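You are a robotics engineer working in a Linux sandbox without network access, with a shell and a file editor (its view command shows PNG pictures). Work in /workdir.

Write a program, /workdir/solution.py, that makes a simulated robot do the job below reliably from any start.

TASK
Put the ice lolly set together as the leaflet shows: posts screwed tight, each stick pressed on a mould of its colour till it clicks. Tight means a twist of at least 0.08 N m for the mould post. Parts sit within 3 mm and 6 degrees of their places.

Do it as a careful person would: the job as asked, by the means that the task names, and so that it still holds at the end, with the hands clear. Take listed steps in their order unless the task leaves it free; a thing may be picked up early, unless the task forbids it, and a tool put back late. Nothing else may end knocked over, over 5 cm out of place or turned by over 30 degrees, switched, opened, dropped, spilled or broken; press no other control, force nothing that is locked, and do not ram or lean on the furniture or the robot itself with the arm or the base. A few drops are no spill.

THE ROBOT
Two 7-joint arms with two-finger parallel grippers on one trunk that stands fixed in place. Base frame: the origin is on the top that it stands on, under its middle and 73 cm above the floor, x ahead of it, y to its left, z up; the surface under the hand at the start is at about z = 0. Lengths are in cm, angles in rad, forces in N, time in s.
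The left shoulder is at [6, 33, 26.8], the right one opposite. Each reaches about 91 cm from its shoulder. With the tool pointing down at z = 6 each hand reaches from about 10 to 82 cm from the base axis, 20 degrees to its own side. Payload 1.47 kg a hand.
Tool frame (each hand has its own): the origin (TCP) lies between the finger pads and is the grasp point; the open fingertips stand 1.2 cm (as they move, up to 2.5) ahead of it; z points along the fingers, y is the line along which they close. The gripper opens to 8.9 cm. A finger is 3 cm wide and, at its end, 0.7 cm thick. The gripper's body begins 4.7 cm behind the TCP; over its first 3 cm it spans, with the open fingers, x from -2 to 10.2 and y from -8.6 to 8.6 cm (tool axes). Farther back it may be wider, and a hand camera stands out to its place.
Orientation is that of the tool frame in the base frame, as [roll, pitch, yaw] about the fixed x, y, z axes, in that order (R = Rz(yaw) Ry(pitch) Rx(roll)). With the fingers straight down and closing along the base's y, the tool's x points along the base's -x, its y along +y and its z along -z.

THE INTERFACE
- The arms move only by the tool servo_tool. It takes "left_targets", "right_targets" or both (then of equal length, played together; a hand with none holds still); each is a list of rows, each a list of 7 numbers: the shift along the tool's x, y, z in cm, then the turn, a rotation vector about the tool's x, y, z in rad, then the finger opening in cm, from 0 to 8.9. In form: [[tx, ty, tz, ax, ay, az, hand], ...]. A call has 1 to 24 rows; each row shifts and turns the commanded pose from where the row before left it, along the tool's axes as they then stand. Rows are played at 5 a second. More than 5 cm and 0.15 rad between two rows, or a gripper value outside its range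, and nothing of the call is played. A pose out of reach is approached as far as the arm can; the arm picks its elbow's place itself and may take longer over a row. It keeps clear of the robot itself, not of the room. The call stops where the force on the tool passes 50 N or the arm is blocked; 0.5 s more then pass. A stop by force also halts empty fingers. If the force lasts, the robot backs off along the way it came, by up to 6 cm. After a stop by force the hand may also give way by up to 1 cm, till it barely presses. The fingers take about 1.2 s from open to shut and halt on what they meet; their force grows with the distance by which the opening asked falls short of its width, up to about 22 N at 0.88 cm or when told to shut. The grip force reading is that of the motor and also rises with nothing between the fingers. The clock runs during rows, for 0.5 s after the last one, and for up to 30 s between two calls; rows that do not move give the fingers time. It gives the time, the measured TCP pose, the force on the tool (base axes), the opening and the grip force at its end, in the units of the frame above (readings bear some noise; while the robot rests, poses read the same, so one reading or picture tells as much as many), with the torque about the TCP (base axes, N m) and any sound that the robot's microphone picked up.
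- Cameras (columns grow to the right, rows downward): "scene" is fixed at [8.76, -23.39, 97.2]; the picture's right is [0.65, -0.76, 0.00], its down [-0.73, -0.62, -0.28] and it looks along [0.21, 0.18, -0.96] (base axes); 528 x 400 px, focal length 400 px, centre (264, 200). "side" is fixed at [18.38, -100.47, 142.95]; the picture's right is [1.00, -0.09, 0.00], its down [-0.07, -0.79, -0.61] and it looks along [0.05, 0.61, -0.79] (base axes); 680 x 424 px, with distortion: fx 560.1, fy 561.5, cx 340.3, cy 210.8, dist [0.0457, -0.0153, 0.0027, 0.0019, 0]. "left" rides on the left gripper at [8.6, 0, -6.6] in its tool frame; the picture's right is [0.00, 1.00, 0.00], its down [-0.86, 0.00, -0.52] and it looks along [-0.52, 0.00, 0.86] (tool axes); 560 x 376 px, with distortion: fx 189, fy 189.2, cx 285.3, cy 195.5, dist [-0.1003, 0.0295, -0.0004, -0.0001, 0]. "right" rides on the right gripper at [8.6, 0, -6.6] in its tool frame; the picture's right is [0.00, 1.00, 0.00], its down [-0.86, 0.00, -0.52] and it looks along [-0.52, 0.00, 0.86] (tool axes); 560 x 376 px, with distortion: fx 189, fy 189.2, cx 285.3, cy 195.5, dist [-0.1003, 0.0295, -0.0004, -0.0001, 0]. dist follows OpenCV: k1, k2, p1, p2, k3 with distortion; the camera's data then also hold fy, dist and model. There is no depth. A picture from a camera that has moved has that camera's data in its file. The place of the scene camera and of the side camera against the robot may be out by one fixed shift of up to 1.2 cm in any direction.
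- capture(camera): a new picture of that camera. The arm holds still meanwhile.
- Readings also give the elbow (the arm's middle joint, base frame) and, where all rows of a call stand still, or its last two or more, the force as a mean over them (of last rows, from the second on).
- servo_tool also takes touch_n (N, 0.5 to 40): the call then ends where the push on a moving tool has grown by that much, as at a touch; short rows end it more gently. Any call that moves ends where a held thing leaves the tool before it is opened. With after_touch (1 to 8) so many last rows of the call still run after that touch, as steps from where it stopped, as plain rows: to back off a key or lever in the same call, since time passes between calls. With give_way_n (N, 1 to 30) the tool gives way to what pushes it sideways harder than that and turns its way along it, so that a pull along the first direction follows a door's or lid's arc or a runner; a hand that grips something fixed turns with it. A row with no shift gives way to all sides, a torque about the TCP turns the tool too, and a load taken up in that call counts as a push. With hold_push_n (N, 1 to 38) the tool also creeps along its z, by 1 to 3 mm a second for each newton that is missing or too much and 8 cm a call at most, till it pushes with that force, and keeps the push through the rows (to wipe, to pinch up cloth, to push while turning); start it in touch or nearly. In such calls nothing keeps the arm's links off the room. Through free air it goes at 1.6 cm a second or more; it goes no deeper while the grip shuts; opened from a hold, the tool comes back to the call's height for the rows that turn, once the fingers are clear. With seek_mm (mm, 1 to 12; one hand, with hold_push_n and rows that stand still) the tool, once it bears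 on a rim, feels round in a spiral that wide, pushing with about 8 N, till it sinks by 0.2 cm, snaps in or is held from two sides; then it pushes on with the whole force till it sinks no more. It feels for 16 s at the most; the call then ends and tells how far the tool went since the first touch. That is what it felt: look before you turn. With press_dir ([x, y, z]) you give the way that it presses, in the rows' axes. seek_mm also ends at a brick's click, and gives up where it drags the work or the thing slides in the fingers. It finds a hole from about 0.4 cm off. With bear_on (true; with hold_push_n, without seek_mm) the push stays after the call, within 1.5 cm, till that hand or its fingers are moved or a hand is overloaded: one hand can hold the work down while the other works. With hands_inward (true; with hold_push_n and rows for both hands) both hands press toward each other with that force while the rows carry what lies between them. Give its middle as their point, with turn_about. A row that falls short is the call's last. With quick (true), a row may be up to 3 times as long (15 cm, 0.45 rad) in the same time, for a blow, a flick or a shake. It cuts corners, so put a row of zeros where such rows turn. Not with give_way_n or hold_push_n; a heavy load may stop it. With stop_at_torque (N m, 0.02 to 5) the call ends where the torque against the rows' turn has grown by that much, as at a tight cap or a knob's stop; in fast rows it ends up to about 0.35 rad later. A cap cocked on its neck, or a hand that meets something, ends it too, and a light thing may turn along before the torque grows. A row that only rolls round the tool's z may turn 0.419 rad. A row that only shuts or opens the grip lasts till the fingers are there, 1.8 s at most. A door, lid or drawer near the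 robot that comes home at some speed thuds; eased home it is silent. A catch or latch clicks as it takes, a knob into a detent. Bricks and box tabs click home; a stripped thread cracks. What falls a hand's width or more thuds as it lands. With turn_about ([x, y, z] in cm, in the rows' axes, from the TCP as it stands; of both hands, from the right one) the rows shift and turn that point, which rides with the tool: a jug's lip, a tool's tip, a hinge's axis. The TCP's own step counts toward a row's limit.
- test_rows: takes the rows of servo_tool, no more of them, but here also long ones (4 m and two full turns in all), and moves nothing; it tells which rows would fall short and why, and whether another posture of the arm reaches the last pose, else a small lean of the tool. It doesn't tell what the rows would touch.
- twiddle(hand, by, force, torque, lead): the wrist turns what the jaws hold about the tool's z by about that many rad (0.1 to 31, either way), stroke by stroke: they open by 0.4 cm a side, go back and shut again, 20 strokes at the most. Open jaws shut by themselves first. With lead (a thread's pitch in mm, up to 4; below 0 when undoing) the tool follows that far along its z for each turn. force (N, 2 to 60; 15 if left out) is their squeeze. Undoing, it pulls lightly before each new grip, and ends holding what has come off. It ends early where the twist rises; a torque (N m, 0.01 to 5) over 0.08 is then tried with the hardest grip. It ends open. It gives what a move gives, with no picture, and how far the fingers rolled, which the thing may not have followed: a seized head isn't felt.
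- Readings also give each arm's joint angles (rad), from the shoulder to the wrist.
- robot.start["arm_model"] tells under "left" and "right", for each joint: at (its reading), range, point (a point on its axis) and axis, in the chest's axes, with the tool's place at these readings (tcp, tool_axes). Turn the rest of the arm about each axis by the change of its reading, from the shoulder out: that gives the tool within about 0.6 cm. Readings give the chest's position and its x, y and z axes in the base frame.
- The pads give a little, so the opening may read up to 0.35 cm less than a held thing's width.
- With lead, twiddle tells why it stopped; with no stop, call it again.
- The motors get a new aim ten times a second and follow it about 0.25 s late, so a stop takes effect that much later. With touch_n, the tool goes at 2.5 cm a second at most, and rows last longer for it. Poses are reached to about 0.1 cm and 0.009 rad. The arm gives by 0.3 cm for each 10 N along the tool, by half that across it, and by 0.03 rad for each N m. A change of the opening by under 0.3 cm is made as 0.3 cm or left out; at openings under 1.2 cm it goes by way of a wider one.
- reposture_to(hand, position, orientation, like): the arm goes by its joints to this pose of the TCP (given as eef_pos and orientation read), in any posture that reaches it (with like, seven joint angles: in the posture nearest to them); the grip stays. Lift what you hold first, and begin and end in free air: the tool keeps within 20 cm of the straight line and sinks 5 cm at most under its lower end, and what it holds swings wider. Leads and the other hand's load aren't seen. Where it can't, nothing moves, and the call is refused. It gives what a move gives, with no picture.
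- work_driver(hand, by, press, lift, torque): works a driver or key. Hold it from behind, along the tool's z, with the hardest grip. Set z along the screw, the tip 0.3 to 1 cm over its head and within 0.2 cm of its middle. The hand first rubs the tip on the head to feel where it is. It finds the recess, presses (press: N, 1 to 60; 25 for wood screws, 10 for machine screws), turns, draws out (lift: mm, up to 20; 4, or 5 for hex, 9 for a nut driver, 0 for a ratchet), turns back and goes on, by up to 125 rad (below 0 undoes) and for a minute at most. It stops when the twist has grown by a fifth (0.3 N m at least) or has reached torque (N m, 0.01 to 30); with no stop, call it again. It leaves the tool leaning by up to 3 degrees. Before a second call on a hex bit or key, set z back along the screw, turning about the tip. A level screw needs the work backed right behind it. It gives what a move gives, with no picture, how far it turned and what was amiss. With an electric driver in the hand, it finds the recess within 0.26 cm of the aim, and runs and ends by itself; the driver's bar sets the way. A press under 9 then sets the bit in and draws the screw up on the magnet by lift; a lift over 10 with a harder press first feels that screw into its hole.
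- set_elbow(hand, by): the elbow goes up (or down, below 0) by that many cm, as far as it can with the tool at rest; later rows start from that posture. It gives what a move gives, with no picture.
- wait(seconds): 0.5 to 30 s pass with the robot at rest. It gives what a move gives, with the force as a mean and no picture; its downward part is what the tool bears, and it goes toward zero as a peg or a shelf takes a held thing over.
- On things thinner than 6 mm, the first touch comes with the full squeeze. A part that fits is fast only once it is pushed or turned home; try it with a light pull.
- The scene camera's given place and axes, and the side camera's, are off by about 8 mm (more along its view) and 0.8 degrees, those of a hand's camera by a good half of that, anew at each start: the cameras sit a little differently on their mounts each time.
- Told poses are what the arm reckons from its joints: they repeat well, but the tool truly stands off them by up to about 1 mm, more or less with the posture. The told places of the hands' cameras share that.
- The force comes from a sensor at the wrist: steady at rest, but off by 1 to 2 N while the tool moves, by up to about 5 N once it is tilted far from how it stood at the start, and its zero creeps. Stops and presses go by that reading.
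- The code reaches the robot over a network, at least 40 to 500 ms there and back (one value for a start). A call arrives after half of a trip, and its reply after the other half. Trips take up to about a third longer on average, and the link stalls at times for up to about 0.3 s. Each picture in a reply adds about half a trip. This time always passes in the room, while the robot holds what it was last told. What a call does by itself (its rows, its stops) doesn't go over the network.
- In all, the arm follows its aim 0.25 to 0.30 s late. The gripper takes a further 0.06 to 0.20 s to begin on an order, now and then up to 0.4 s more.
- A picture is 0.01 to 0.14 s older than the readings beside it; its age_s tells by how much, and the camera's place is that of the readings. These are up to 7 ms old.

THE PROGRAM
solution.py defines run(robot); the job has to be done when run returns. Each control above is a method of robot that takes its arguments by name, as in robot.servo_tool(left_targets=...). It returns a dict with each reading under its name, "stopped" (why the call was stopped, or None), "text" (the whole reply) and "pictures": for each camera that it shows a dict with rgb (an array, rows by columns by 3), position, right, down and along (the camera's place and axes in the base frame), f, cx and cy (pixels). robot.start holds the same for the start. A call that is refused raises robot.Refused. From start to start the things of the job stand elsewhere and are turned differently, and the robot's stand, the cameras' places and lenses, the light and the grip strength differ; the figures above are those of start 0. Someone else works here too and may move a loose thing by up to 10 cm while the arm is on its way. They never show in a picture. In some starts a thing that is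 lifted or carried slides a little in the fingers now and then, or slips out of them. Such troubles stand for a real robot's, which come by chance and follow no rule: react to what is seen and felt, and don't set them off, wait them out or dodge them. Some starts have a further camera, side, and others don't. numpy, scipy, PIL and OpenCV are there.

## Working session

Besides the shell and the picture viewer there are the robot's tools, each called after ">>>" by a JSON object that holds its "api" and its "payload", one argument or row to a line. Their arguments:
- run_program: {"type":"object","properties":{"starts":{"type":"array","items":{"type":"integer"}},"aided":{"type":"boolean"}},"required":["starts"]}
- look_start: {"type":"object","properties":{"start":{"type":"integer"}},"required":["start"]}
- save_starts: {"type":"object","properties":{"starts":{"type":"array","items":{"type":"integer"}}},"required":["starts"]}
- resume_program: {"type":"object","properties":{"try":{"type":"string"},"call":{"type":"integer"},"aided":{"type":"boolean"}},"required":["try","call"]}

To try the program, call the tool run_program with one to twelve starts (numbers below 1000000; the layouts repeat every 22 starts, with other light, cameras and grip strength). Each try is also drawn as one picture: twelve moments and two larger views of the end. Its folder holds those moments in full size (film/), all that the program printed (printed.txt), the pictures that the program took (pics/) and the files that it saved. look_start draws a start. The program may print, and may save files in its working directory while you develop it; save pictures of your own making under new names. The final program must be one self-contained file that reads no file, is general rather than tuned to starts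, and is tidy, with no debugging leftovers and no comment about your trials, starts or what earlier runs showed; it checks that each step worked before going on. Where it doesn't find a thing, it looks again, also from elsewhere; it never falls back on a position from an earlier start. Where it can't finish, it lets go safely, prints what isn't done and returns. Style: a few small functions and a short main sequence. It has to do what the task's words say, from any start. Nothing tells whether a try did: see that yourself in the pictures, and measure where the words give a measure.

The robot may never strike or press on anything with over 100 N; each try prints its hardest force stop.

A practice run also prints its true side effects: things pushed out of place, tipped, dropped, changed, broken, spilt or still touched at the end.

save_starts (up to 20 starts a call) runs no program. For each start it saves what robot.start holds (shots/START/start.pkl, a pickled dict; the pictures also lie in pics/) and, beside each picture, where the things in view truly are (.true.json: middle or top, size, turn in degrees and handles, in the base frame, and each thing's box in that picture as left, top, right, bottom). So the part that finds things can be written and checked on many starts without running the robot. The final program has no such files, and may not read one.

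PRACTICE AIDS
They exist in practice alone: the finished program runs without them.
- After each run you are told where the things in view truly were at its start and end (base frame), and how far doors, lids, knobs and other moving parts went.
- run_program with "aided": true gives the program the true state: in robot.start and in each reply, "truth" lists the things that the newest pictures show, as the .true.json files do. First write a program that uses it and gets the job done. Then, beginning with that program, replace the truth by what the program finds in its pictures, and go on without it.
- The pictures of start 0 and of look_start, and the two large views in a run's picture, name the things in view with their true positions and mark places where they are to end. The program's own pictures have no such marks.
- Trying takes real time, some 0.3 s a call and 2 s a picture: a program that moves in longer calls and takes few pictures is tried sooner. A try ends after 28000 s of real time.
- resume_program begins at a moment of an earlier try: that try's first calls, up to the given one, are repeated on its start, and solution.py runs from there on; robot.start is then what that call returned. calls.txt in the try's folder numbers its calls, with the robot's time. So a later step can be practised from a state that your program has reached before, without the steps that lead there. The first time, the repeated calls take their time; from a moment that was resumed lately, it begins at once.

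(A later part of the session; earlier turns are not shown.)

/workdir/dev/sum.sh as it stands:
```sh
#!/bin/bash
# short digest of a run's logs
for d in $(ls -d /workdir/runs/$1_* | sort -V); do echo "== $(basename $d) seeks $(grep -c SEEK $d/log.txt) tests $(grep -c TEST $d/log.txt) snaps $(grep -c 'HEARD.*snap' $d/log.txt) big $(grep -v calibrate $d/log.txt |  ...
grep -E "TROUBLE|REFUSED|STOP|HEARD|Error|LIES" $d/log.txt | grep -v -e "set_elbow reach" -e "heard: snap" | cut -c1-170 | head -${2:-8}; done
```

```bash
cd /workdir && dev/sum.sh 029 2>&1 | head -80; ls runs | tail -12; wc -l src/*.py dev/shim.py
```

```text
== 029_start29 seeks 1 tests 0 snaps 0 big 0 screwed 18.94 END 333.7 cpu 28.73 ['white deck', 'orange mould', 'orange mould', 'ye
   STOP 180.7 servo_tool stopped in row 12 (right hand): the held thing left the tool; the commanded pose is now the measured one
   TROUBLE 180.7 the right arm was halted: stopped in row 12 (right hand): the held thing left the tool; the commanded pose is now the measured one ['look', 'travel', 'mo
      grey post [23.27, -15.77, 1.46] -76 LIES
   TROUBLE 225.0 no hand can take a post to its place ['run', 'attempt', 'mount', 'next_part']
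      grey post [23.24, -15.77, 1.44] -75 LIES
   TROUBLE 270.8 no hand can take a post to its place ['run', 'attempt', 'mount', 'next_part']
      grey post [23.24, -15.76, 1.4] -75 LIES
   TROUBLE 319.4 no hand can take a post to its place ['run', 'attempt', 'mount', 'next_part']
== 029_start30 seeks 2 tests 0 snaps 6 big 2 screwed 18.94,18.88 END 654.7 cpu 15.97 []
== 029_start34 seeks 2 tests 0 snaps 6 big 0 screwed 18.83,18.86 END 752.1 cpu 24.57 []
   TROUBLE 243.9 the grey post does not come tight ['run', 'attempt', 'mount', 'screw']
      grey post [38.08, -56.45, 0.96] -43 LIES
== 029_start35 seeks 2 tests 0 snaps 6 big 0 screwed 18.76,18.87 END 680.3 cpu 17.14 []
== 029_start38 seeks 0 tests 0 snaps 6 big 1 screwed 18.83,18.91 END 653.4 cpu 16.53 []
== 029_start42 seeks 1 tests 0 snaps 6 big 12 screwed 18.83,18.87 END 707.2 cpu 16.27 []
027_start34
027_start35
027_start38
027_start39
027_start42
028_start0
029_start29
029_start30
029_start34
029_start35
029_start38
029_start42
  270 src/a_base.py
  214 src/b_vision.py
   59 src/c_plan.py
  235 src/d_bench.py
  345 src/d_job0.py
  300 src/e_job.py
  103 dev/shim.py
 1526 total
```

```bash
cd /workdir && cat src/a_base.py src/b_vision.py
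```

```text
"""Puts the ice lolly set together: posts, deck, moulds, sticks.

Lengths are in cm, angles in rad, forces in N. A pose is a 4 x 4 matrix in the robot's base frame.
A part's own frame has its origin under its middle, x along its length and z up.
"""
import functools
import itertools
from collections import namedtuple

import cv2
import numpy as np
from numpy.linalg import inv, norm
from scipy.spatial.transform import Rotation

# ------------------------------------------------------------------------------------ the set

# Each part is a few convex pieces, each piece a stack of rounded rectangles:
# (height, half length, half width, corner radius).
SHAPES = {
    'base': [[(0, 11.4, 5.55, 1.0), (1.0, 11.57, 5.8, 1.15)]],
    'post': [[(0, .95, .95, .94), (6.2, .95, .95, .94)], [(6.2, .48, .48, .47), (7.4, .35, .35, .34)]],
    'deck': [[(0, 11.4, 5.5, .05), (.4, 11.4, 5.5, .05)]],
    'mould': [[(0, 1.55, .7, .65), (6.0, 1.92, 1.1, 1.0)], [(6.0, 2.33, 1.3, 1.22), (6.3, 2.33, 1.3, 1.22)],
              [(6.3, 2.0, 1.1, .98), (8.4, 2.03, 1.12, .98)]],
    'stick': [[(0, .57, .15, .05), (5.6, .57, .15, .05)], [(5.65, 2.45, 1.33, 1.25), (6.05, 2.5, 1.38, 1.28)],
              [(6.05, .78, .39, .2), (10.2, .78, .39, .2)]],
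}
# How a part is gripped: how far down it the fingertips reach, its width across and its width along.
GRIPS = {'post': (4.0, 1.9, 1.9), 'deck': (-1.0, 2.9, None), 'mould': (6.55, 2.3, 4.05), 'stick': (6.35, .8, 1.6)}
SEAT_HEIGHTS = {'post': 0.8, 'deck': 7.0, 'mould': 1.4, 'stick': 4.2}
STUD_X, THREAD_PITCH, THREAD_ANGLE = 9.9, 0.2, 18.7
# The leaflet's view from above, with x pointing to the robot's left.
SLOTS = [(colour, x, y) for colour, x in (('orange', 5.6), ('yellow', 0), ('purple', -5.6)) for y in (2.6, -2.6)]

# ------------------------------------------------------------------------------------ geometry

UP = np.array([0., 0., 1.])
DOWNWARD = np.diag([1., -1., -1., 1.])
Box = namedtuple('Box', 'pose halves rounding owner', defaults=(0, None))


class Trouble(Exception):
    """A step did not work."""


def pose(position=(0, 0, 0), turn=(0, 0, 0)):
    matrix = np.eye(4)
    matrix[:3, :3] = cv2.Rodrigues(np.array(turn, float))[0]
    matrix[:3, 3] = position
    return matrix


def upright(position, yaw):
    return pose(position, (0, 0, yaw))


def tool_pose(position, heading, lean=(0, 0, 0)):
    """Fingers down, the camera to the side of heading, the whole then tipped by lean."""
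    return pose(position, lean) @ upright((0, 0, 0), heading) @ DOWNWARD


def raised(matrix, height):
    return pose((0, 0, height)) @ matrix


def apply(matrix, points):
    return np.asarray(points) @ matrix[:3, :3].T + matrix[:3, 3]


def yaw_of(matrix):
    return np.arctan2(matrix[1, 0], matrix[0, 0])


def wrap(angle):
    return (angle + np.pi) % (2 * np.pi) - np.pi


def drift(before, after):
    """How far a part has gone between two poses, a turn of 0.15 rad counting as 1 cm."""
    step = inv(before) @ after
    return norm(step[:3, 3]) + Rotation.from_matrix(step[:3, :3]).magnitude() / 0.15


def ring(height, half_length, half_width, radius, per_corner=5):
    angles = np.concatenate([np.linspace(0, np.pi / 2, per_corner) + k * np.pi / 2 for k in range(4)])
    corners = np.repeat([[1, 1], [-1, 1], [-1, -1], [1, -1]], per_corner, axis=0)
    flat = corners * [half_length - radius, half_width - radius] + radius * np.c_[np.cos(angles), np.sin(angles)]
    return np.c_[flat, np.full(len(flat), height)]


PIECES = {kind: [np.vstack([ring(*r) for r in piece]) for piece in shape] for kind, shape in SHAPES.items()}
# What is outlined in a picture: convex bodies (1) and holes (-1).
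OUTLINES = {kind: [(piece, 1) for piece in pieces] for kind, pieces in PIECES.items()}
OUTLINES['deck'] = [(ring(.4, 11.4, 5.5, .02), 1)] + [(ring(.4, 2.05, 1.15, 1) + [x, y, 0], -1) for _, x, y in SLOTS]
OUTLINES['deck'] += [(ring(.4, .54, .54, .53) + [x, 0, 0], -1) for x in (STUD_X, -STUD_X)]


class Part:
    def __init__(self, kind, colour, where=None, rack=0.0):
        self.kind, self.colour, self.pose = kind, colour, where
        self.rack = rack                # the top of the rack that it was found in
        self.placed = kind == 'base'

    def __str__(self):
        return f'{self.colour} {self.kind}'

    @property
    def position(self):
        return self.pose[:3, 3]

    @property
    def middle(self):
        return apply(self.pose, (0, 0, SHAPES[self.kind][-1][-1][0] / 2))

    @property
    def stands(self):
        return self.pose[2, 2] > 0.9

    def points(self):
        return apply(self.pose, np.vstack(PIECES[self.kind]))

    def boxes(self):
        spans = [(piece.min(0), piece.max(0)) for piece in PIECES[self.kind]]
        return [Box(self.pose @ pose((low + high) / 2), (high - low) / 2, 0, self) for low, high in spans]


# ------------------------------------------------------------------------------------ the arms

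WRIST = 24.7        # from the wrist's axis to the TCP


def tip_reach(opening):
    """How far the fingertips stand ahead of the TCP; they swing forward as they close."""
    return np.sqrt(5.5 ** 2 - (opening / 2 - 0.9) ** 2) - 3.0


def hand_balls(opening):
    """The gripper as balls (x, y, z, radius) in the tool frame; the bulky parts have some room to spare."""
    tip, gap = tip_reach(opening), opening / 2
    finger = [(x, gap + .35, tip - .35, .35) for x in (-1.15, 0, 1.15)]
    finger += [(x, gap + .65, tip - back, .7) for x in (-.8, .8) for back in (1.6, 3, 4.2)]
    finger += [(0, gap + 1.8, tip - 5.6, 1.3), (0, 4.8 + opening / 3, -4.2 - opening / 4, 1.4),
               (0, 2.7, -5.8, 3.1), (0, 2, -9.5, 3.7), (-4.2, 1, -8.9, 2.3), (-4.2, 1, -10.2, 2.3)]
    middle = [(0, 0, -back, 5.0) for back in (14, 19, 25)] + [(8.9, 0, -7.2, 2.7), (5.5, 0, -10, 1.4)]
    return np.vstack([finger, np.array(finger) * [1, -1, 1, 1], middle])


class Arm:
    """One arm. It keeps count of the commanded pose, aim, since all rows are steps from that."""

    def __init__(self, robot, side):
        self.robot, self.side, self.sign = robot, side, 1 if side == 'left' else -1
        self.shoulder = np.array([6, 33 * self.sign, 26.8])
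        self.mount, self.white = np.zeros(6), np.full(3, 150, np.float32)
        self.load = self.held = self.source = None      # the part in the fingers, how it sits there, where it lay
        self.read(robot.start)
        self.aim, self.opening = self.pose, min(self.width, 8.9)

    def read(self, reply):
        def value(name):
            return reply[f'{self.side}_{name}']
        self.pose = pose(value('eef_pos'), Rotation.from_euler('xyz', value('orientation')).as_rotvec())
        self.width, self.joints = value('grip_width'), value('joint angles')
        self.push, self.twist = value('wrist_force')[2], value('moment')[2]
        self.stopped, self.text = reply['stopped'], reply['text']

    def polar(self, where):
        """Radius, azimuth and height about the shoulder, the wrist's roll and the tool's lean."""
        axis = np.cross(where[:3, 2], UP)
        lean = axis * np.arctan2(norm(axis), -where[2, 2]) / max(norm(axis), 1e-9)
        x, y, _ = where[:3, 3] - self.shoulder
        wrist = where[:3, 3] - WRIST * where[:3, 2] - self.shoulder
        azimuth, plane = np.arctan2(y, x), np.arctan2(wrist[1], wrist[0])
        roll = wrap(yaw_of(pose(turn=-lean) @ where) - plane) + wrap(plane - azimuth)
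        return np.array([np.hypot(x, y), azimuth, where[2, 3], roll, lean[0], lean[1]])

    def from_polar(self, radius, azimuth, height, roll=0, lean_x=0, lean_y=0):
        x, y = self.shoulder[:2] + radius * np.array([np.cos(azimuth), np.sin(azimuth)])
        return tool_pose((x, y, height), azimuth + roll, (lean_x, lean_y, 0))

    def parking(self):
        return self.from_polar(38, 0.95 * self.sign, 36, np.clip(self.polar(self.aim)[3], -1.6, 1.6))

    @property
    def parked(self):
        return norm((self.parking() - self.aim)[:3, 3]) < 5

    def route(self, stops, pace=4.0):
        """Poses a row apart: round the shoulder, the wrist turning the way that its last joint allows."""
        here, poses = self.polar(self.aim), []
        here[3] += 2 * np.pi * np.round((self.sign * (self.joints[4] + self.joints[6]) - here[3]) / (2 * np.pi))
        for stop in stops:
            step = self.polar(stop) - here
            if abs(here[3] + step[3]) > 2.75:
                step[3] = wrap(step[3])
            length = norm([step[0], step[1] * max(here[0], here[0] + step[0]), step[2]])
            count = int(max(length / pace, (abs(step[1] + step[3]) + norm(step[4:])) / 0.14)) + 1
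            poses += [self.from_polar(*(here + step * (k + 1) / count)) for k in range(count)] + [stop]
            here = here + step
        return poses

    def rows(self, poses):
        steps = [inv(a) @ b for a, b in zip([self.aim] + poses, poses)]
        return [[*map(float, step[:3, 3]), *map(float, Rotation.from_matrix(step[:3, :3]).as_rotvec()),
                 float(self.opening)] for step in steps]

    def can_follow(self, stops):
        poses = self.route(stops)
        rows = self.rows(poses[::-(len(poses) // 24 + 1)][::-1])
        return 'fall short' not in self.robot.test_rows(**{self.side + '_targets': rows})['text']

    def play(self, poses, **options):
        """Runs through the poses and tells whether the stop that the options ask for came."""
        for first in range(0, len(poses), 24):
            chunk = poses[first:first + 24]
            self.read(self.robot.servo_tool(**{self.side + '_targets': self.rows(chunk)}, **options))
            self.aim = chunk[-1]
            if self.stopped or 'out of reach' in self.text:
                self.aim = self.pose
                if options and any(word in self.text for word in ('was asked', 'amount asked', 'it sank')):
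                    return True
                raise Trouble(f'the {self.side} arm was halted: {self.stopped or "out of reach"}')
        return False

    def move(self, *stops):
        for stop in stops:
            try:
                self.play(self.route([stop]))
            except Trouble:
                if self.stopped:
                    raise
                self.shift_elbow(-5 if self.joints[3] > 3 else 20)      # a folded arm gets nearer with its elbow out
                self.play(self.route([stop]))
        miss = self.pose[:3, 3] - self.aim[:3, 3]
        if norm(miss) > 0.6:
            self.aim = self.pose
            raise Trouble(f'the {self.side} arm fell short by {norm(miss):.1f} cm')
        self.aim = pose(0.3 * miss) @ self.aim

    def lower(self, depth, touch):
        """Goes straight down by depth, and tells whether a push of touch newtons ended it sooner."""
        count = int(depth / 0.5) + 1
        return self.play([raised(self.aim, -depth * (k + 1) / count) for k in range(count)], touch_n=touch)

    def seek(self):
        """Feels round for the hole whose rim the held part bears on."""
        self.play([self.aim] * 4, hold_push_n=8, seek_mm=4)
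        self.aim = self.pose

    def grip(self, opening):
        self.opening = opening
        self.play([self.aim])

    def shift_elbow(self, by):
        self.read(self.robot.set_elbow(hand=self.side, by=by))
        self.aim = self.pose

    def settle(self, where):
        """Goes by the joints to this pose, in an ordinary elbow-up posture."""
        _, azimuth, _, roll, _, _ = self.polar(where)
        like = [-self.sign * azimuth, -0.3, 0, 2.0, 0, 1.3, self.sign * roll]
        self.read(self.robot.reposture_to(
            hand=self.side, position=where[:3, 3].tolist(), like=[float(q) for q in like],
            orientation=Rotation.from_matrix(where[:3, :3]).as_euler('xyz').tolist()))
        self.aim = self.pose

    def balls(self, where=None, opening=None):
        balls = hand_balls(self.opening if opening is None else opening)
        return np.c_[apply(self.aim if where is None else where, balls[:, :3]), balls[:, 3]]


# ------------------------------------------------------------------------------------ seeing

GRID = np.stack(np.meshgrid(np.arange(-12, 70, 0.5), np.arange(-95, 65, 0.5), indexing='ij'), -1)
SPHERE = np.array([p / norm(p) for p in itertools.product((-1, 0, 1), repeat=3) if any(p)])
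# How far a fit may shift and turn a part (x, y, z, roll, pitch, yaw).
RESTING = np.array([2, 2, .02, .001, .001, .3])
LOOSE = np.array([1, 1, .4, .1, .1, .3])


def ramp(value, low, high):
    return np.clip((value - low) / (high - low), 0, 1)


def likeness(rgb, colour):
    """How much each pixel looks like the colour, from 0 to 1; in rgb the deck's white is 1."""
    red, green, blue = rgb.transpose(2, 0, 1)
    total = red + green + blue + 0.1
    rosy, warm = (red - green) / total, ((red + green) / 2 - blue) / total
    if colour == 'white':
        return 1.5 * np.minimum(rgb.min(2), 1.1)
    if colour == 'grey':
        return ramp(np.hypot(rosy, warm), 0.08, 0.03) * ramp(green - red, 0.09, 0.035) * ramp(total, 0.7, 1.1)
    if colour == 'blue':
        return ramp(-warm, 0.03, 0.13) * ramp(rosy, 0.02, -0.02)
    if colour == 'orange':
        return ramp(rosy - 0.55 * warm, 0, 0.08) * ramp(warm - 0.1 * rosy, 0, 0.06)
    if colour == 'yellow':
        return ramp(warm - 2.2 * rosy, 0, 0.14) * ramp(warm, 0.03, 0.13)
    return ramp(rosy, 0.01, 0.09) * ramp(0.8 * rosy - warm, -0.02, 0.08)


def sample(image, pixels):
    columns, rows = pixels.astype(np.float32).transpose(2, 0, 1)
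    return cv2.remap(image, columns, rows, cv2.INTER_LINEAR)


class View:
    """A picture from a hand's camera. The arm keeps what is learnt of that camera's mount and colour cast."""

    def __init__(self, arm, picture, hands):
        axes = Rotation.from_matrix(np.transpose([picture['right'], picture['down'], picture['along']]))
        self.arm, self.picture, self.room = arm, picture, None
        self.told = pose(picture['position'], axes.as_rotvec())
        self.rgb, self.maps = cv2.GaussianBlur(picture['rgb'].astype(np.float32), (0, 0), 0.7), {}
        self.light = np.log(self.rgb.sum(2) + 30)
        self.clear = np.zeros_like(self.light)
        self.clear[4:-4, 4:-4] = 1
        for ball in hands:
            surface = ball[:3] + (ball[3] + 0.15) * SPHERE
            surface = surface[apply(inv(self.eye), surface)[:, 2] > 0.5]
            if len(surface) > 13:
                cv2.fillConvexPoly(self.clear, cv2.convexHull(self.project(surface).astype(np.int32)), 0)

    @property
    def eye(self):
        return self.told @ pose(self.arm.mount[:3], self.arm.mount[3:])

    def project(self, points):
        local, lens = apply(inv(self.eye), points), self.picture
        x, y = np.clip(local[:, :2] / np.maximum(local[:, 2:], 0.01), -3, 3).T
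        (k1, k2, p1, p2, k3), r2 = lens['dist'], x * x + y * y
        gain = 1 + r2 * (k1 + r2 * (k2 + r2 * k3)) + 2 * (p1 * y + p2 * x)
        return np.c_[(x * gain + p2 * r2) * lens['f'] + lens['cx'], (y * gain + p1 * r2) * lens['fy'] + lens['cy']] - 0.5

    def map(self, colour):
        key = (colour, *self.arm.white)
        if key not in self.maps:
            self.maps[key] = likeness(self.rgb / self.arm.white, colour).astype(np.float32)
        return self.maps[key]

    def fall(self, colour, inner, outer):
        """How much more the inner pixels look like the colour than the outer ones."""
        fall = sample(self.map(colour), inner) - sample(self.map(colour), outer)
        if colour == 'grey':            # in glare a post differs from the table in brightness alone
            fall += np.minimum(2 * abs(sample(self.light, inner) - sample(self.light, outer)), 0.5)
        return fall

    def shows(self, pixels):
        return sample(self.clear, pixels[None])[0] > 0.99

    def outline(self, part):
        """The visible points of the part's outline (in its own frame), their pixels and outward normals."""
        points, ahead, signs, owners, sides = [], [], [], [], []
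        for index, (corners, sign) in enumerate(OUTLINES[part.kind]):
            pixels = self.project(apply(part.pose, corners))
            loop = cv2.convexHull(pixels.astype(np.float32), returnPoints=False)[:, 0]
            loop = np.r_[loop, loop[0]]
            steps = np.diff(pixels[loop], axis=0)
            length = np.r_[0, np.cumsum(norm(steps, axis=1))]
            marks = np.linspace(0, length[-1], int(np.clip(length[-1] / 2.5, 8, 250)), endpoint=False)
            for store, at in ((points, marks), (ahead, marks + 0.2)):
                store.append(np.transpose([np.interp(at, length, axis) for axis in corners[loop].T]))
            signs, owners = signs + [sign] * len(marks), owners + [index] * len(marks)
            sides.append((pixels[loop[:-1]], steps[:, ::-1] * [1, -1] / (norm(steps, axis=1)[:, None] + 1e-9)))
        points = np.vstack(points)
        world = apply(part.pose, points)
        pixels = self.project(world)
        along = self.project(apply(part.pose, np.vstack(ahead))) - pixels
        normals = along[:, ::-1] * [1, -1] * (signs / (norm(along, axis=1) + 1e-9))[:, None]
        keep = self.shows(pixels) & self.shows(pixels + 2 * normals) & (norm(along, axis=1) > 0)
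        keep &= (world[:, 2] > part.rack) | (part.rack == 0)
        if part.kind == 'deck':         # edges whose wall is in view are unsharp
            keep &= ((self.project(world - 0.4 * part.pose[:3, 2]) - pixels) * normals).sum(1) < 0.4
        else:
            for index, (starts, outward) in enumerate(sides):
                keep &= np.equal(owners, index) | ((pixels @ outward.T - (starts * outward).sum(1)).max(1) > 0.5)
        keep[keep] = ~self.room.hides(self.eye[:3, 3], world[keep], part)
        return points[keep], pixels[keep], normals[keep]

    def edges(self, part, reach):
        """Outline points, their normals, and the pixels up to reach away where the part's colour ends."""
        points, pixels, normals = self.outline(part)
        if not len(points):
            return points, normals, pixels
        steps, outward = np.arange(-reach - 0.5, reach + 0.6, 0.5), normals[:, None]
        line = pixels[:, None] + steps[:, None] * outward
        fall = sum(self.fall(part.colour, line - by * outward, line + by * outward) for by in (0.5, 1))
        best = np.argmax((fall * np.exp(-0.35 * (steps / reach) ** 2))[:, 1:-1], axis=1) + 1
        before, peak, after = (fall[np.arange(len(fall)), best + k] for k in (-1, 0, 1))
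        offset = steps[best] + np.clip(0.25 * (before - after) / np.minimum(before + after - 2 * peak, -1e-6), -.5, .5)
        found = peak > 0.15
        return points[found], normals[found], (pixels + offset[:, None] * normals)[found]


def match(parts, views):
    """How sharply the parts' colours end along their outlines: near 0 where they are not."""
    falls = [np.zeros(15)]
    for view, part in itertools.product(views, parts):
        _, pixels, normals = view.outline(part)
        if len(pixels):
            falls.append(view.fall(part.colour, pixels[None] - 1.8 * normals, pixels[None] + 1.8 * normals)[0])
    return np.concatenate(falls).mean()


def fit(parts, views, freedom, pivot=None, calibrate=None, reaches=(7, 4, 2.5, 2)):
    """Moves the parts as one, about pivot, till their outlines lie on the edges in the views.

    With calibrate (an arm), that arm's camera mount is fitted too. It returns the match."""
    pivot = pose(parts[0].middle) if pivot is None else pivot
    starts, mount = [inv(pivot) @ part.pose for part in parts], None if calibrate is None else calibrate.mount
    spread = np.r_[freedom, 0.5, [] if calibrate is None else [1, 1, 1, .015, .015, .015]]

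    def misses(state, found):
        for part, start in zip(parts, starts):
            part.pose = pivot @ pose(state[:3], state[3:6]) @ start
        if calibrate is not None:
            calibrate.mount = mount + state[7:]
        return np.concatenate([[]] + [((view.project(apply(part.pose, points)) - pixels) * normals).sum(1) + state[6]
                                      for view, part, points, normals, pixels in found if len(points)])

    state = np.zeros(len(spread))
    for reach in reaches:
        found = [(view, part, *view.edges(part, reach)) for view in views for part in parts]
        miss = misses(state, found)
        slope = np.transpose([misses(state + 1e-4 * nudge, found) - miss for nudge in np.eye(len(state))]) / 1e-4
        step = np.zeros(len(state))
        for scale in reach / np.array([1, 2, 3, 4, 4]):
            weighted = slope.T / (1 + ((miss + slope @ step) / scale) ** 2) ** 2
            step = -np.linalg.solve(weighted @ slope + np.diag(spread ** -2), weighted @ miss + state * spread ** -2)
        state = state + step
        misses(state, found)
    return match(parts, views)


@functools.cache
def probes(kind):
    """Points just inside a part, and points just outside it."""
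    inside, outside = [], [[(x + dx, y, 0.4) for _, x, y in SLOTS for dx in (-1, 0, 1)]] if kind == 'deck' else []
    for piece in SHAPES[kind]:
        low, high = np.array(piece[0]), np.array(piece[-1])
        for level in np.linspace(high, low, int((high[0] - low[0]) / 1.5) + 1):
            for store, by in ((inside, -min(0.7, level[2])), (outside, 1.1)):
                corners = ring(level[0], *(level[1:3] + by), max(level[3] + by, 0), 2)
                store += [corners + share * (np.roll(corners, 1, axis=0) - corners)
                          for share in np.arange(0, 1, 4 / max(4, 2 * level[1]))]
    return np.vstack(inside), np.vstack(outside)


def spots(like, views, allowed, count):
    """Where the views, laid over one another, look most like a part that rests like this one: scored guesses."""
    margin = 28

    @functools.cache
    def layer(height):
        points = np.c_[GRID.reshape(-1, 2), np.full(GRID.size // 2, height)]
        total, weight = 0, 0.3
        for view in views:
            pixels = view.project(points).reshape(GRID.shape)
            seen = sample(view.clear, pixels)
            total, weight = total + seen * sample(view.map(like.colour), pixels), weight + seen
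        return np.pad(total / weight, margin)

    turns = np.arange(0, np.pi, np.pi / 36) if like.kind in ('base', 'deck') else np.arange(0, np.pi, np.pi / 12)
    poses = [upright((0, 0, 0), turn) @ like.pose for turn in turns]
    scores = np.zeros((len(poses), *GRID.shape[:2]), np.float32)
    for score, where in zip(scores, poses):
        for points, sign in zip(probes(like.kind), (1, -1)):
            points = apply(where, points)
            points = points[points[:, 2] >= like.rack + 0.2 * (like.rack > 0)]
            for x, y, z in np.round(points * [2, 2, 1] + [margin, margin, 0]).astype(int):
                score += layer(z)[x:x + score.shape[0], y:y + score.shape[1]] * (sign / len(points))
    best = np.where(allowed, scores.max(0), -1)
    for _ in range(count):
        cell = np.unravel_index(best.argmax(), best.shape)
        where = pose((*GRID[cell], 0)) @ poses[scores[:, cell[0], cell[1]].argmax()]
        yield best[cell], Part(like.kind, like.colour, where, like.rack)
        best[norm(GRID - GRID[cell], axis=2) < 3] = -1


def nearest(views, part, count=5):
    """The closest views that have the part in them."""
    showing = [view for view in views if view.shows(view.project(part.middle[None]))[0]]
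    return sorted(showing, key=lambda view: norm(view.eye[:3, 3] - part.middle))[:count]
```

```bash
cd /workdir && cat src/c_plan.py src/d_bench.py
```

```text
# ------------------------------------------------------------------------------------ planning

FIXTURES = [Box(pose((0, 0, -50)), (300, 300, 50)),                                       # the table
            Box(pose((1, 0, 5.2)), (8.2, 3.5, 5.2)), Box(pose((-1, 0, 20)), (3, 3, 20))]  # the trunk
PITCHES = np.radians([0, 10, -10, 20, -20, 32, -32, 45, -45, 58, -58])


class Room:
    """Boxes that a hand has to keep clear of and that a camera cannot see through."""

    def __init__(self, boxes):
        frames, self.owners = inv([box.pose for box in boxes]), [box.owner for box in boxes]
        self.turns, self.shifts = frames[:, :3, :3].transpose(0, 2, 1), frames[:, None, :3, 3]
        self.halves = np.array([box.halves for box in boxes])[:, None]
        self.rounding = np.array([box.rounding for box in boxes])[:, None]

    def gap(self, balls):
        outside = np.maximum(np.abs(balls[:, :3] @ self.turns + self.shifts) - self.halves, 0)
        return (norm(outside, axis=2) - self.rounding - balls[:, 3]).min()

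    def hides(self, eye, points, part):
        """Which of the part's points lie behind something else, as seen from eye."""
        start = eye[None] @ self.turns + self.shifts
        way = (points - eye) @ self.turns + 1e-9
        middle, half = -start / way, (self.halves + self.rounding[..., None] * 0.9) / np.abs(way)
        enter, leave = (middle - half).max(2), (middle + half).min(2)
        others = [owner is not part for owner in self.owners]
        return ((0 < enter) & (enter < np.minimum(leave, 0.995)))[others].any(0)


def grasps(part):
    """Tool poses that would grip the part, each with the width between the pads and a cost."""
    lowest, across, along = GRIPS[part.kind]
    floor = part.points()[:, 2].min() if not part.stands else 0
    turns = np.arange(12 if part.kind == 'post' else 4)
    straight = part.kind == 'deck' or (part.kind == 'post' and part.stands)
    for turn, pitch in itertools.product(turns, PITCHES[:1] if straight else PITCHES):
        width = along if turn % 2 else across
        if width is None:
            continue
        height, tip = lowest + 1.5 * (np.cos(pitch) + abs(np.sin(pitch))), tip_reach(width)
        tool = part.pose @ tool_pose((0, 0, height), 2 * np.pi * turn / len(turns))
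        tool = tool @ pose(turn=(0, pitch, 0)) @ pose((0, 0, 1.5 - tip))
        if tool[2, 2] < -0.5 and abs(tool[2, 1]) < 0.3:
            corner = apply(tool, [(x, y, tip) for x in (-1.5, 1.5) for y in (-width / 2, width / 2)])[:, 2].min()
            yield raised(tool, max(0, floor + 0.15 - corner)), width, 2 * abs(pitch) + 0.5 * (width != across)


def strain(arm, tool, opening, room):
    """The cost of a tool pose: small where there is room and the joints are far from their ends."""
    wrist = tool[:3, 3] - WRIST * tool[:3, 2] - arm.shoulder
    stretch, fold = norm(wrist + 6 * UP), np.hypot(max(norm(wrist[:2]) - 7.6, 0), wrist[2])
    if tool[2, 2] > -0.5 or stretch > 70.5 or fold < 10.5 or norm(wrist[:2]) < 13.5:
        return np.inf
    gap, to_other_shoulder = room.gap(arm.balls(tool, opening)), norm(tool[:2, 3] - arm.shoulder[:2] * [1, -1])
    excess = [0.4 - gap, stretch - 65, 13.5 - fold, abs(arm.polar(tool)[3]) - 2.4, 28 - to_other_shoulder]
    return np.maximum(excess, 0) @ [2, 0.3, 0.5, 3, 0.3] if gap > 0.05 else np.inf



# ------------------------------------------------------------------------------------ finding the parts

def lying(height, tilt, half_length):
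    """The rests of a part on its side, its top to either end."""
    rest = pose((0, half_length, height), (np.pi / 2 + tilt, 0, 0))
    return [(rest, 0), (upright((0, 0, 0), np.pi) @ rest, 0)]


# The ways in which a loose part may rest, each with the top of the rack that it then stands in.
RESTS = {'deck': [(pose((0, 0, 2)), 0), (pose(), 0)], 'post': [(pose(), 0), *lying(.95, 0, 3.7)],
         'mould': [(pose((0, 0, .6)), 3.0), *lying(.7, -.1, 4.2)],
         'stick': [(pose((0, 0, .8)), 5.8), *lying(2.75, .23, 5.0)]}
# How far above its seat a part may stick that is let go of there.
CAUGHT = {'post': [0.4], 'deck': [0], 'mould': [0], 'stick': [0, 1.1, 2.2, 3.3]}
SEEN = 0.3      # the least match of a part that is really there


def screen(views, parts):
    """Tells the views which parts may hide others."""
    room = Room(FIXTURES[1:] + [box for part in parts for box in part.boxes()])
    for view in views:
        view.room = room


class Bench:
    """What is known of the table, and how the arms get about over it."""

    def __init__(self, robot):
        self.robot = robot
        self.arms = self.left, self.right = Arm(robot, 'left'), Arm(robot, 'right')
        self.base, self.deck = Part('base', 'blue'), Part('deck', 'white')
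        self.parts = [self.base, self.deck, *(Part(kind, colour) for kind in ('mould', 'stick') for colour, _, _ in SLOTS),
                      Part('post', 'grey'), Part('post', 'grey')]
        self.centre, self.furniture, self.neighbour = None, [], []
        self.sights = []            # the views of the set since it was last touched
        self.pending = None         # the part last taken up and the seat that it was meant for
        self.surveyed = self.steadying = False

    def other(self, arm):
        return self.right if arm is self.left else self.left

    def built(self):
        return [part for part in self.parts if part.placed]

    def loose(self, kind):
        return [part for part in self.parts if part.kind == kind and not part.placed]

    def seats(self, part):
        """The part's free places, turned in each way that it may sit there, in the base's frame."""
        places = {'post': [(STUD_X, 0), (-STUD_X, 0)], 'deck': [(0, 0)]}.get(part.kind)
        places = places or [(x, y) for colour, x, y in SLOTS if colour == part.colour]
        taken = [apply(inv(self.base.pose), p.position)[:2] for p in self.built() if p.kind == part.kind]
        turns = 6 if part.kind == 'post' else 2
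        return [upright((*place, SEAT_HEIGHTS[part.kind]), 2 * np.pi * turn / turns)
                for place in places if all(norm(other - place) > 2 for other in taken) for turn in range(turns)]

    def found(self):
        return [part for part in self.parts if part.pose is not None]

    def room(self, arm, without=None, own_column=True):
        other = self.other(arm)
        boxes = FIXTURES + self.furniture + self.neighbour
        boxes += [box for part in self.found() if part is not without for box in part.boxes()]
        boxes.append(Box(pose(other.shoulder * [1, 1, .5]), (0, 0, 16), 4.8))
        if own_column:
            boxes.append(Box(pose(arm.shoulder * [1, 1, .5]), (0, 0, 16), 7))
        if self.steadying and arm is self.right:
            boxes += [Box(pose(ball[:3]), (0, 0, 0), ball[3] - 0.3) for ball in other.balls()]
        return Room(boxes)

    def travel(self, arm, goal):
        """Goes up, across and down to the goal, as low as leaves room for the hand and its load."""
        room, tried = self.room(arm, arm.load, own_column=False), []
        cargo = np.zeros((0, 3)) if arm.load is None else apply(arm.held, np.vstack(PIECES[arm.load.kind]))
        for height in np.arange(min(arm.aim[2, 3], goal[2, 3], 39), 40, 1.5):
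            ends = [raised(end, max(0, height - end[2, 3])) for end in (arm.aim, goal)]
            way = arm.route(ends, 2.5)[len(arm.route(ends[:1], 2.5)) - 1:]
            gap = min(room.gap(np.vstack([arm.balls(p), np.c_[apply(p, cargo), np.zeros(len(cargo))]])) for p in way)
            tried.append((min(gap, 0.9) - 0.005 * height, ends))
            if gap > 0.9:
                break
        stops = [arm.aim, *max(tried, key=lambda entry: entry[0])[1], goal]
        arm.move(*[b for a, b in zip(stops, stops[1:]) if not np.allclose(a, b)] or [goal])

    def park(self, arm):
        if not arm.parked:
            self.travel(arm, arm.parking())
        if abs(arm.joints[2]) > 0.3:
            arm.settle(arm.parking())

    def make_way(self, arm):
        if not self.steadying:
            self.park(self.other(arm))

    def look(self, arm, where=None):
        if where is not None:
            self.travel(arm, where)
        if arm.load:
            arm.load.pose = arm.pose @ arm.held
        hands = arm.balls(arm.pose, min(arm.width, 8.9))[:-2]
        if self.steadying:
            hands = np.vstack([hands, self.other(arm).balls()])
        view = View(arm, self.robot.capture(camera=arm.side)['pictures'][arm.side], hands)
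        screen([view], self.found())
        return view

    def survey(self):
        """Looks the table over and finds all parts; from the second time on, it looks from more places."""
        views, stations = [], [(33, 38), (23, 30), (42, 30)] if self.surveyed else [(33, 38)]
        self.surveyed = True
        for arm, ys in ((self.left, (22, 2)), (self.right, (-48, -22))):
            self.make_way(arm)
            arm.opening = 8.9
            views += [self.look(arm, tool_pose((x, y, z), 0)) for y in ys for x, z in stations]
        if self.centre is None:
            views += self.calibrate(views)
        self.find_all(views)

    def calibrate(self, views):
        """Finds the deck, and learns each camera's mount and colour cast from close views of it."""
        for arm in self.arms:
            arm.mount = np.zeros(6)
            arm.white[:] = 1.6 * np.median([np.median(view.rgb[:200]) for view in views if view.arm is arm])
        deck, close = self.deck, []
        by_arm = {arm: [view for view in views if view.arm is arm] for arm in self.arms}
        guesses = [guess for _, guess in spots(Part('deck', 'white', *RESTS['deck'][0]), views, True, 5)]
        deck.pose = max(guesses, key=lambda guess: sum(fit([guess], own, RESTING) for own in by_arm.values())).pose
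        leaflet = pose(deck.position * [1, 1, 0] + [7.5, 0, 0], (0, 0.66, 0)) @ pose((5, 0, 17))
        self.furniture = [Box(leaflet, (5, 24, 17))]
        self.furniture += [Box(deck.pose @ pose((x, 0, -1)), (1, 5, 1)) for x in (-7.8, 7.8)]       # the deck's rest
        for arm in self.arms[::-1]:
            self.make_way(arm)
            fit([deck], by_arm[arm], RESTING)
            own = [self.look(arm, where) for where in self.round_deck(arm)]
            if fit([deck], own, RESTING * [1, 1, .1, 1, 1, 1], calibrate=arm, reaches=(14, 9, 6, 3, 2, 2)) < 0.45:
                raise Trouble('the deck is not found')
            line = apply(deck.pose, [(x, 0, 0.4) for x in np.linspace(-8, 8, 30)])
            arm.white = np.median(np.vstack([sample(view.rgb, view.project(line)[None])[0] for view in own]), 0)
            close += own
        self.centre = deck.position
        return close

    def round_deck(self, arm):
        azimuth = arm.polar(self.deck.pose @ DOWNWARD)[1]
        for roll, side, height in ((-1.6, 0, 15), (0, 4, 17), (1.6, 0, 15), (0.4, -6, 13)):
            spot = apply(upright(self.deck.position, azimuth + roll), (-3, side, height))
            radius, *rest = arm.polar(tool_pose(spot, azimuth + roll))
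            yield arm.from_polar(min(radius, 66), *rest)

    def find_all(self, views):
        known = self.find_set(views)
        for _, group in itertools.groupby([part for part in self.parts if not part.placed], str):
            group = list(group)
            screen(views, known)
            self.find(group, views, known)
            known += group
        for kind in ('mould', 'stick'):
            self.note_rack([part for part in self.loose(kind) if part.rack])
        if not self.neighbour:      # someone else's things stand to the left of the moulds
            edge = max(part.position[1] for part in self.loose('mould')) + 14
            self.neighbour = [Box(pose((40, edge + 30, 10)), (40, 30, 10))]
        self.sights = []

    def vacant(self, known, depth):
        """The cells of the grid that are in front of the leaflet and not taken by a known part."""
        allowed = (abs(GRID[..., 1] - self.centre[1]) < 50) & (GRID[..., 0] < self.centre[0] + depth)
        for part in known:
            if part is not self.base:
                local = (GRID - part.middle[:2]) @ part.pose[:2, :2] if part is self.deck else GRID - part.middle[:2]
                allowed &= (abs(local) > ((12, 6) if part is self.deck else 2.2)).any(2)
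        return allowed

    def guesses(self, group, views, known):
        """Where these like parts may be: as before, or anywhere; after a mishap also on their side or in a seat."""
        kind, colour = group[0].kind, group[0].colour
        yield from ((0.6, Part(kind, colour, part.pose, part.rack)) for part in group if part.pose is not None)
        for rest in RESTS[kind] if self.pending else RESTS[kind][:1]:
            like = Part(kind, colour, *rest)
            yield from spots(like, views, self.vacant(known, 14 if kind == 'post' and like.stands else 5), 4)
        if self.pending and self.pending[0] in group:
            yield from ((0.6, Part(kind, colour, raised(self.base.pose @ self.pending[1], by))) for by in CAUGHT[kind])

    def find(self, group, views, known):
        ranked = []
        for score, guess in self.guesses(group, views, known):
            quality = fit([guess], nearest(views, guess), RESTING if guess.stands else LOOSE, reaches=(5, 3, 2))
            ranked += [(score + quality, guess)] if quality > SEEN else []
        for part in group:
            if not ranked:
                raise Trouble(f'a {part} is not found')
            best = max(ranked, key=lambda entry: entry[0])[1]
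            part.pose, part.rack = best.pose, best.rack
            ranked = [entry for entry in ranked if norm((entry[1].middle - best.middle)[:2]) > 3.5]

    def note_rack(self, parts):
        """Parts in one rack are turned alike; the rack round each of them is in the way from now on."""
        yaw = np.angle(sum(np.exp(2j * yaw_of(part.pose)) for part in parts)) / 2
        for part in parts:
            part.pose = upright(part.position, yaw)
            self.furniture.append(Box(upright((*part.position[:2], part.rack / 2), yaw), (3.4, 2.4, part.rack / 2)))

    def find_set(self, views):
        """Finds what is built so far, which may have been moved as a whole, and returns its parts."""
        built, top = self.built(), self.deck if self.deck.placed else self.base
        rest = pose((0, 0, SEAT_HEIGHTS['deck'] if self.deck.placed else 0))
        facing, ranked = np.pi / 2 if top.pose is None else yaw_of(top.pose), []

        def put(where):
            for part in built:
                part.pose = part.pose if part is top else where @ inv(top.pose) @ part.pose
            top.pose = where
            screen(views, built)

        for score, guess in spots(Part(top.kind, top.colour, rest), views, self.vacant([], 6.5), 2):
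            put(upright(guess.position, facing + wrap(2 * (yaw_of(guess.pose) - facing)) / 2))
            quality = fit(built, nearest(views, top) or views, RESTING)
            ranked.append((score + quality, quality, top.pose))
        _, quality, where = max(ranked, key=lambda entry: entry[0])
        put(where)
        if quality < SEEN:
            raise Trouble(f'the {top} is not found')
        return built

    def track(self, view):
        """Follows what is built so far in a new view, and tells whether it has stayed put."""
        built, before = self.built(), self.base.pose
        if fit(built, [view], RESTING, reaches=(12, 7, 4, 2.5, 2)) < 0.42:
            self.find_set([view])
        screen([view], self.found())
        stayed = drift(before, self.base.pose) < 0.7
        self.sights = [view] + (self.sights[:2] if stayed else [])
        fit(built, self.sights, RESTING, reaches=(3, 2))
        return stayed
```

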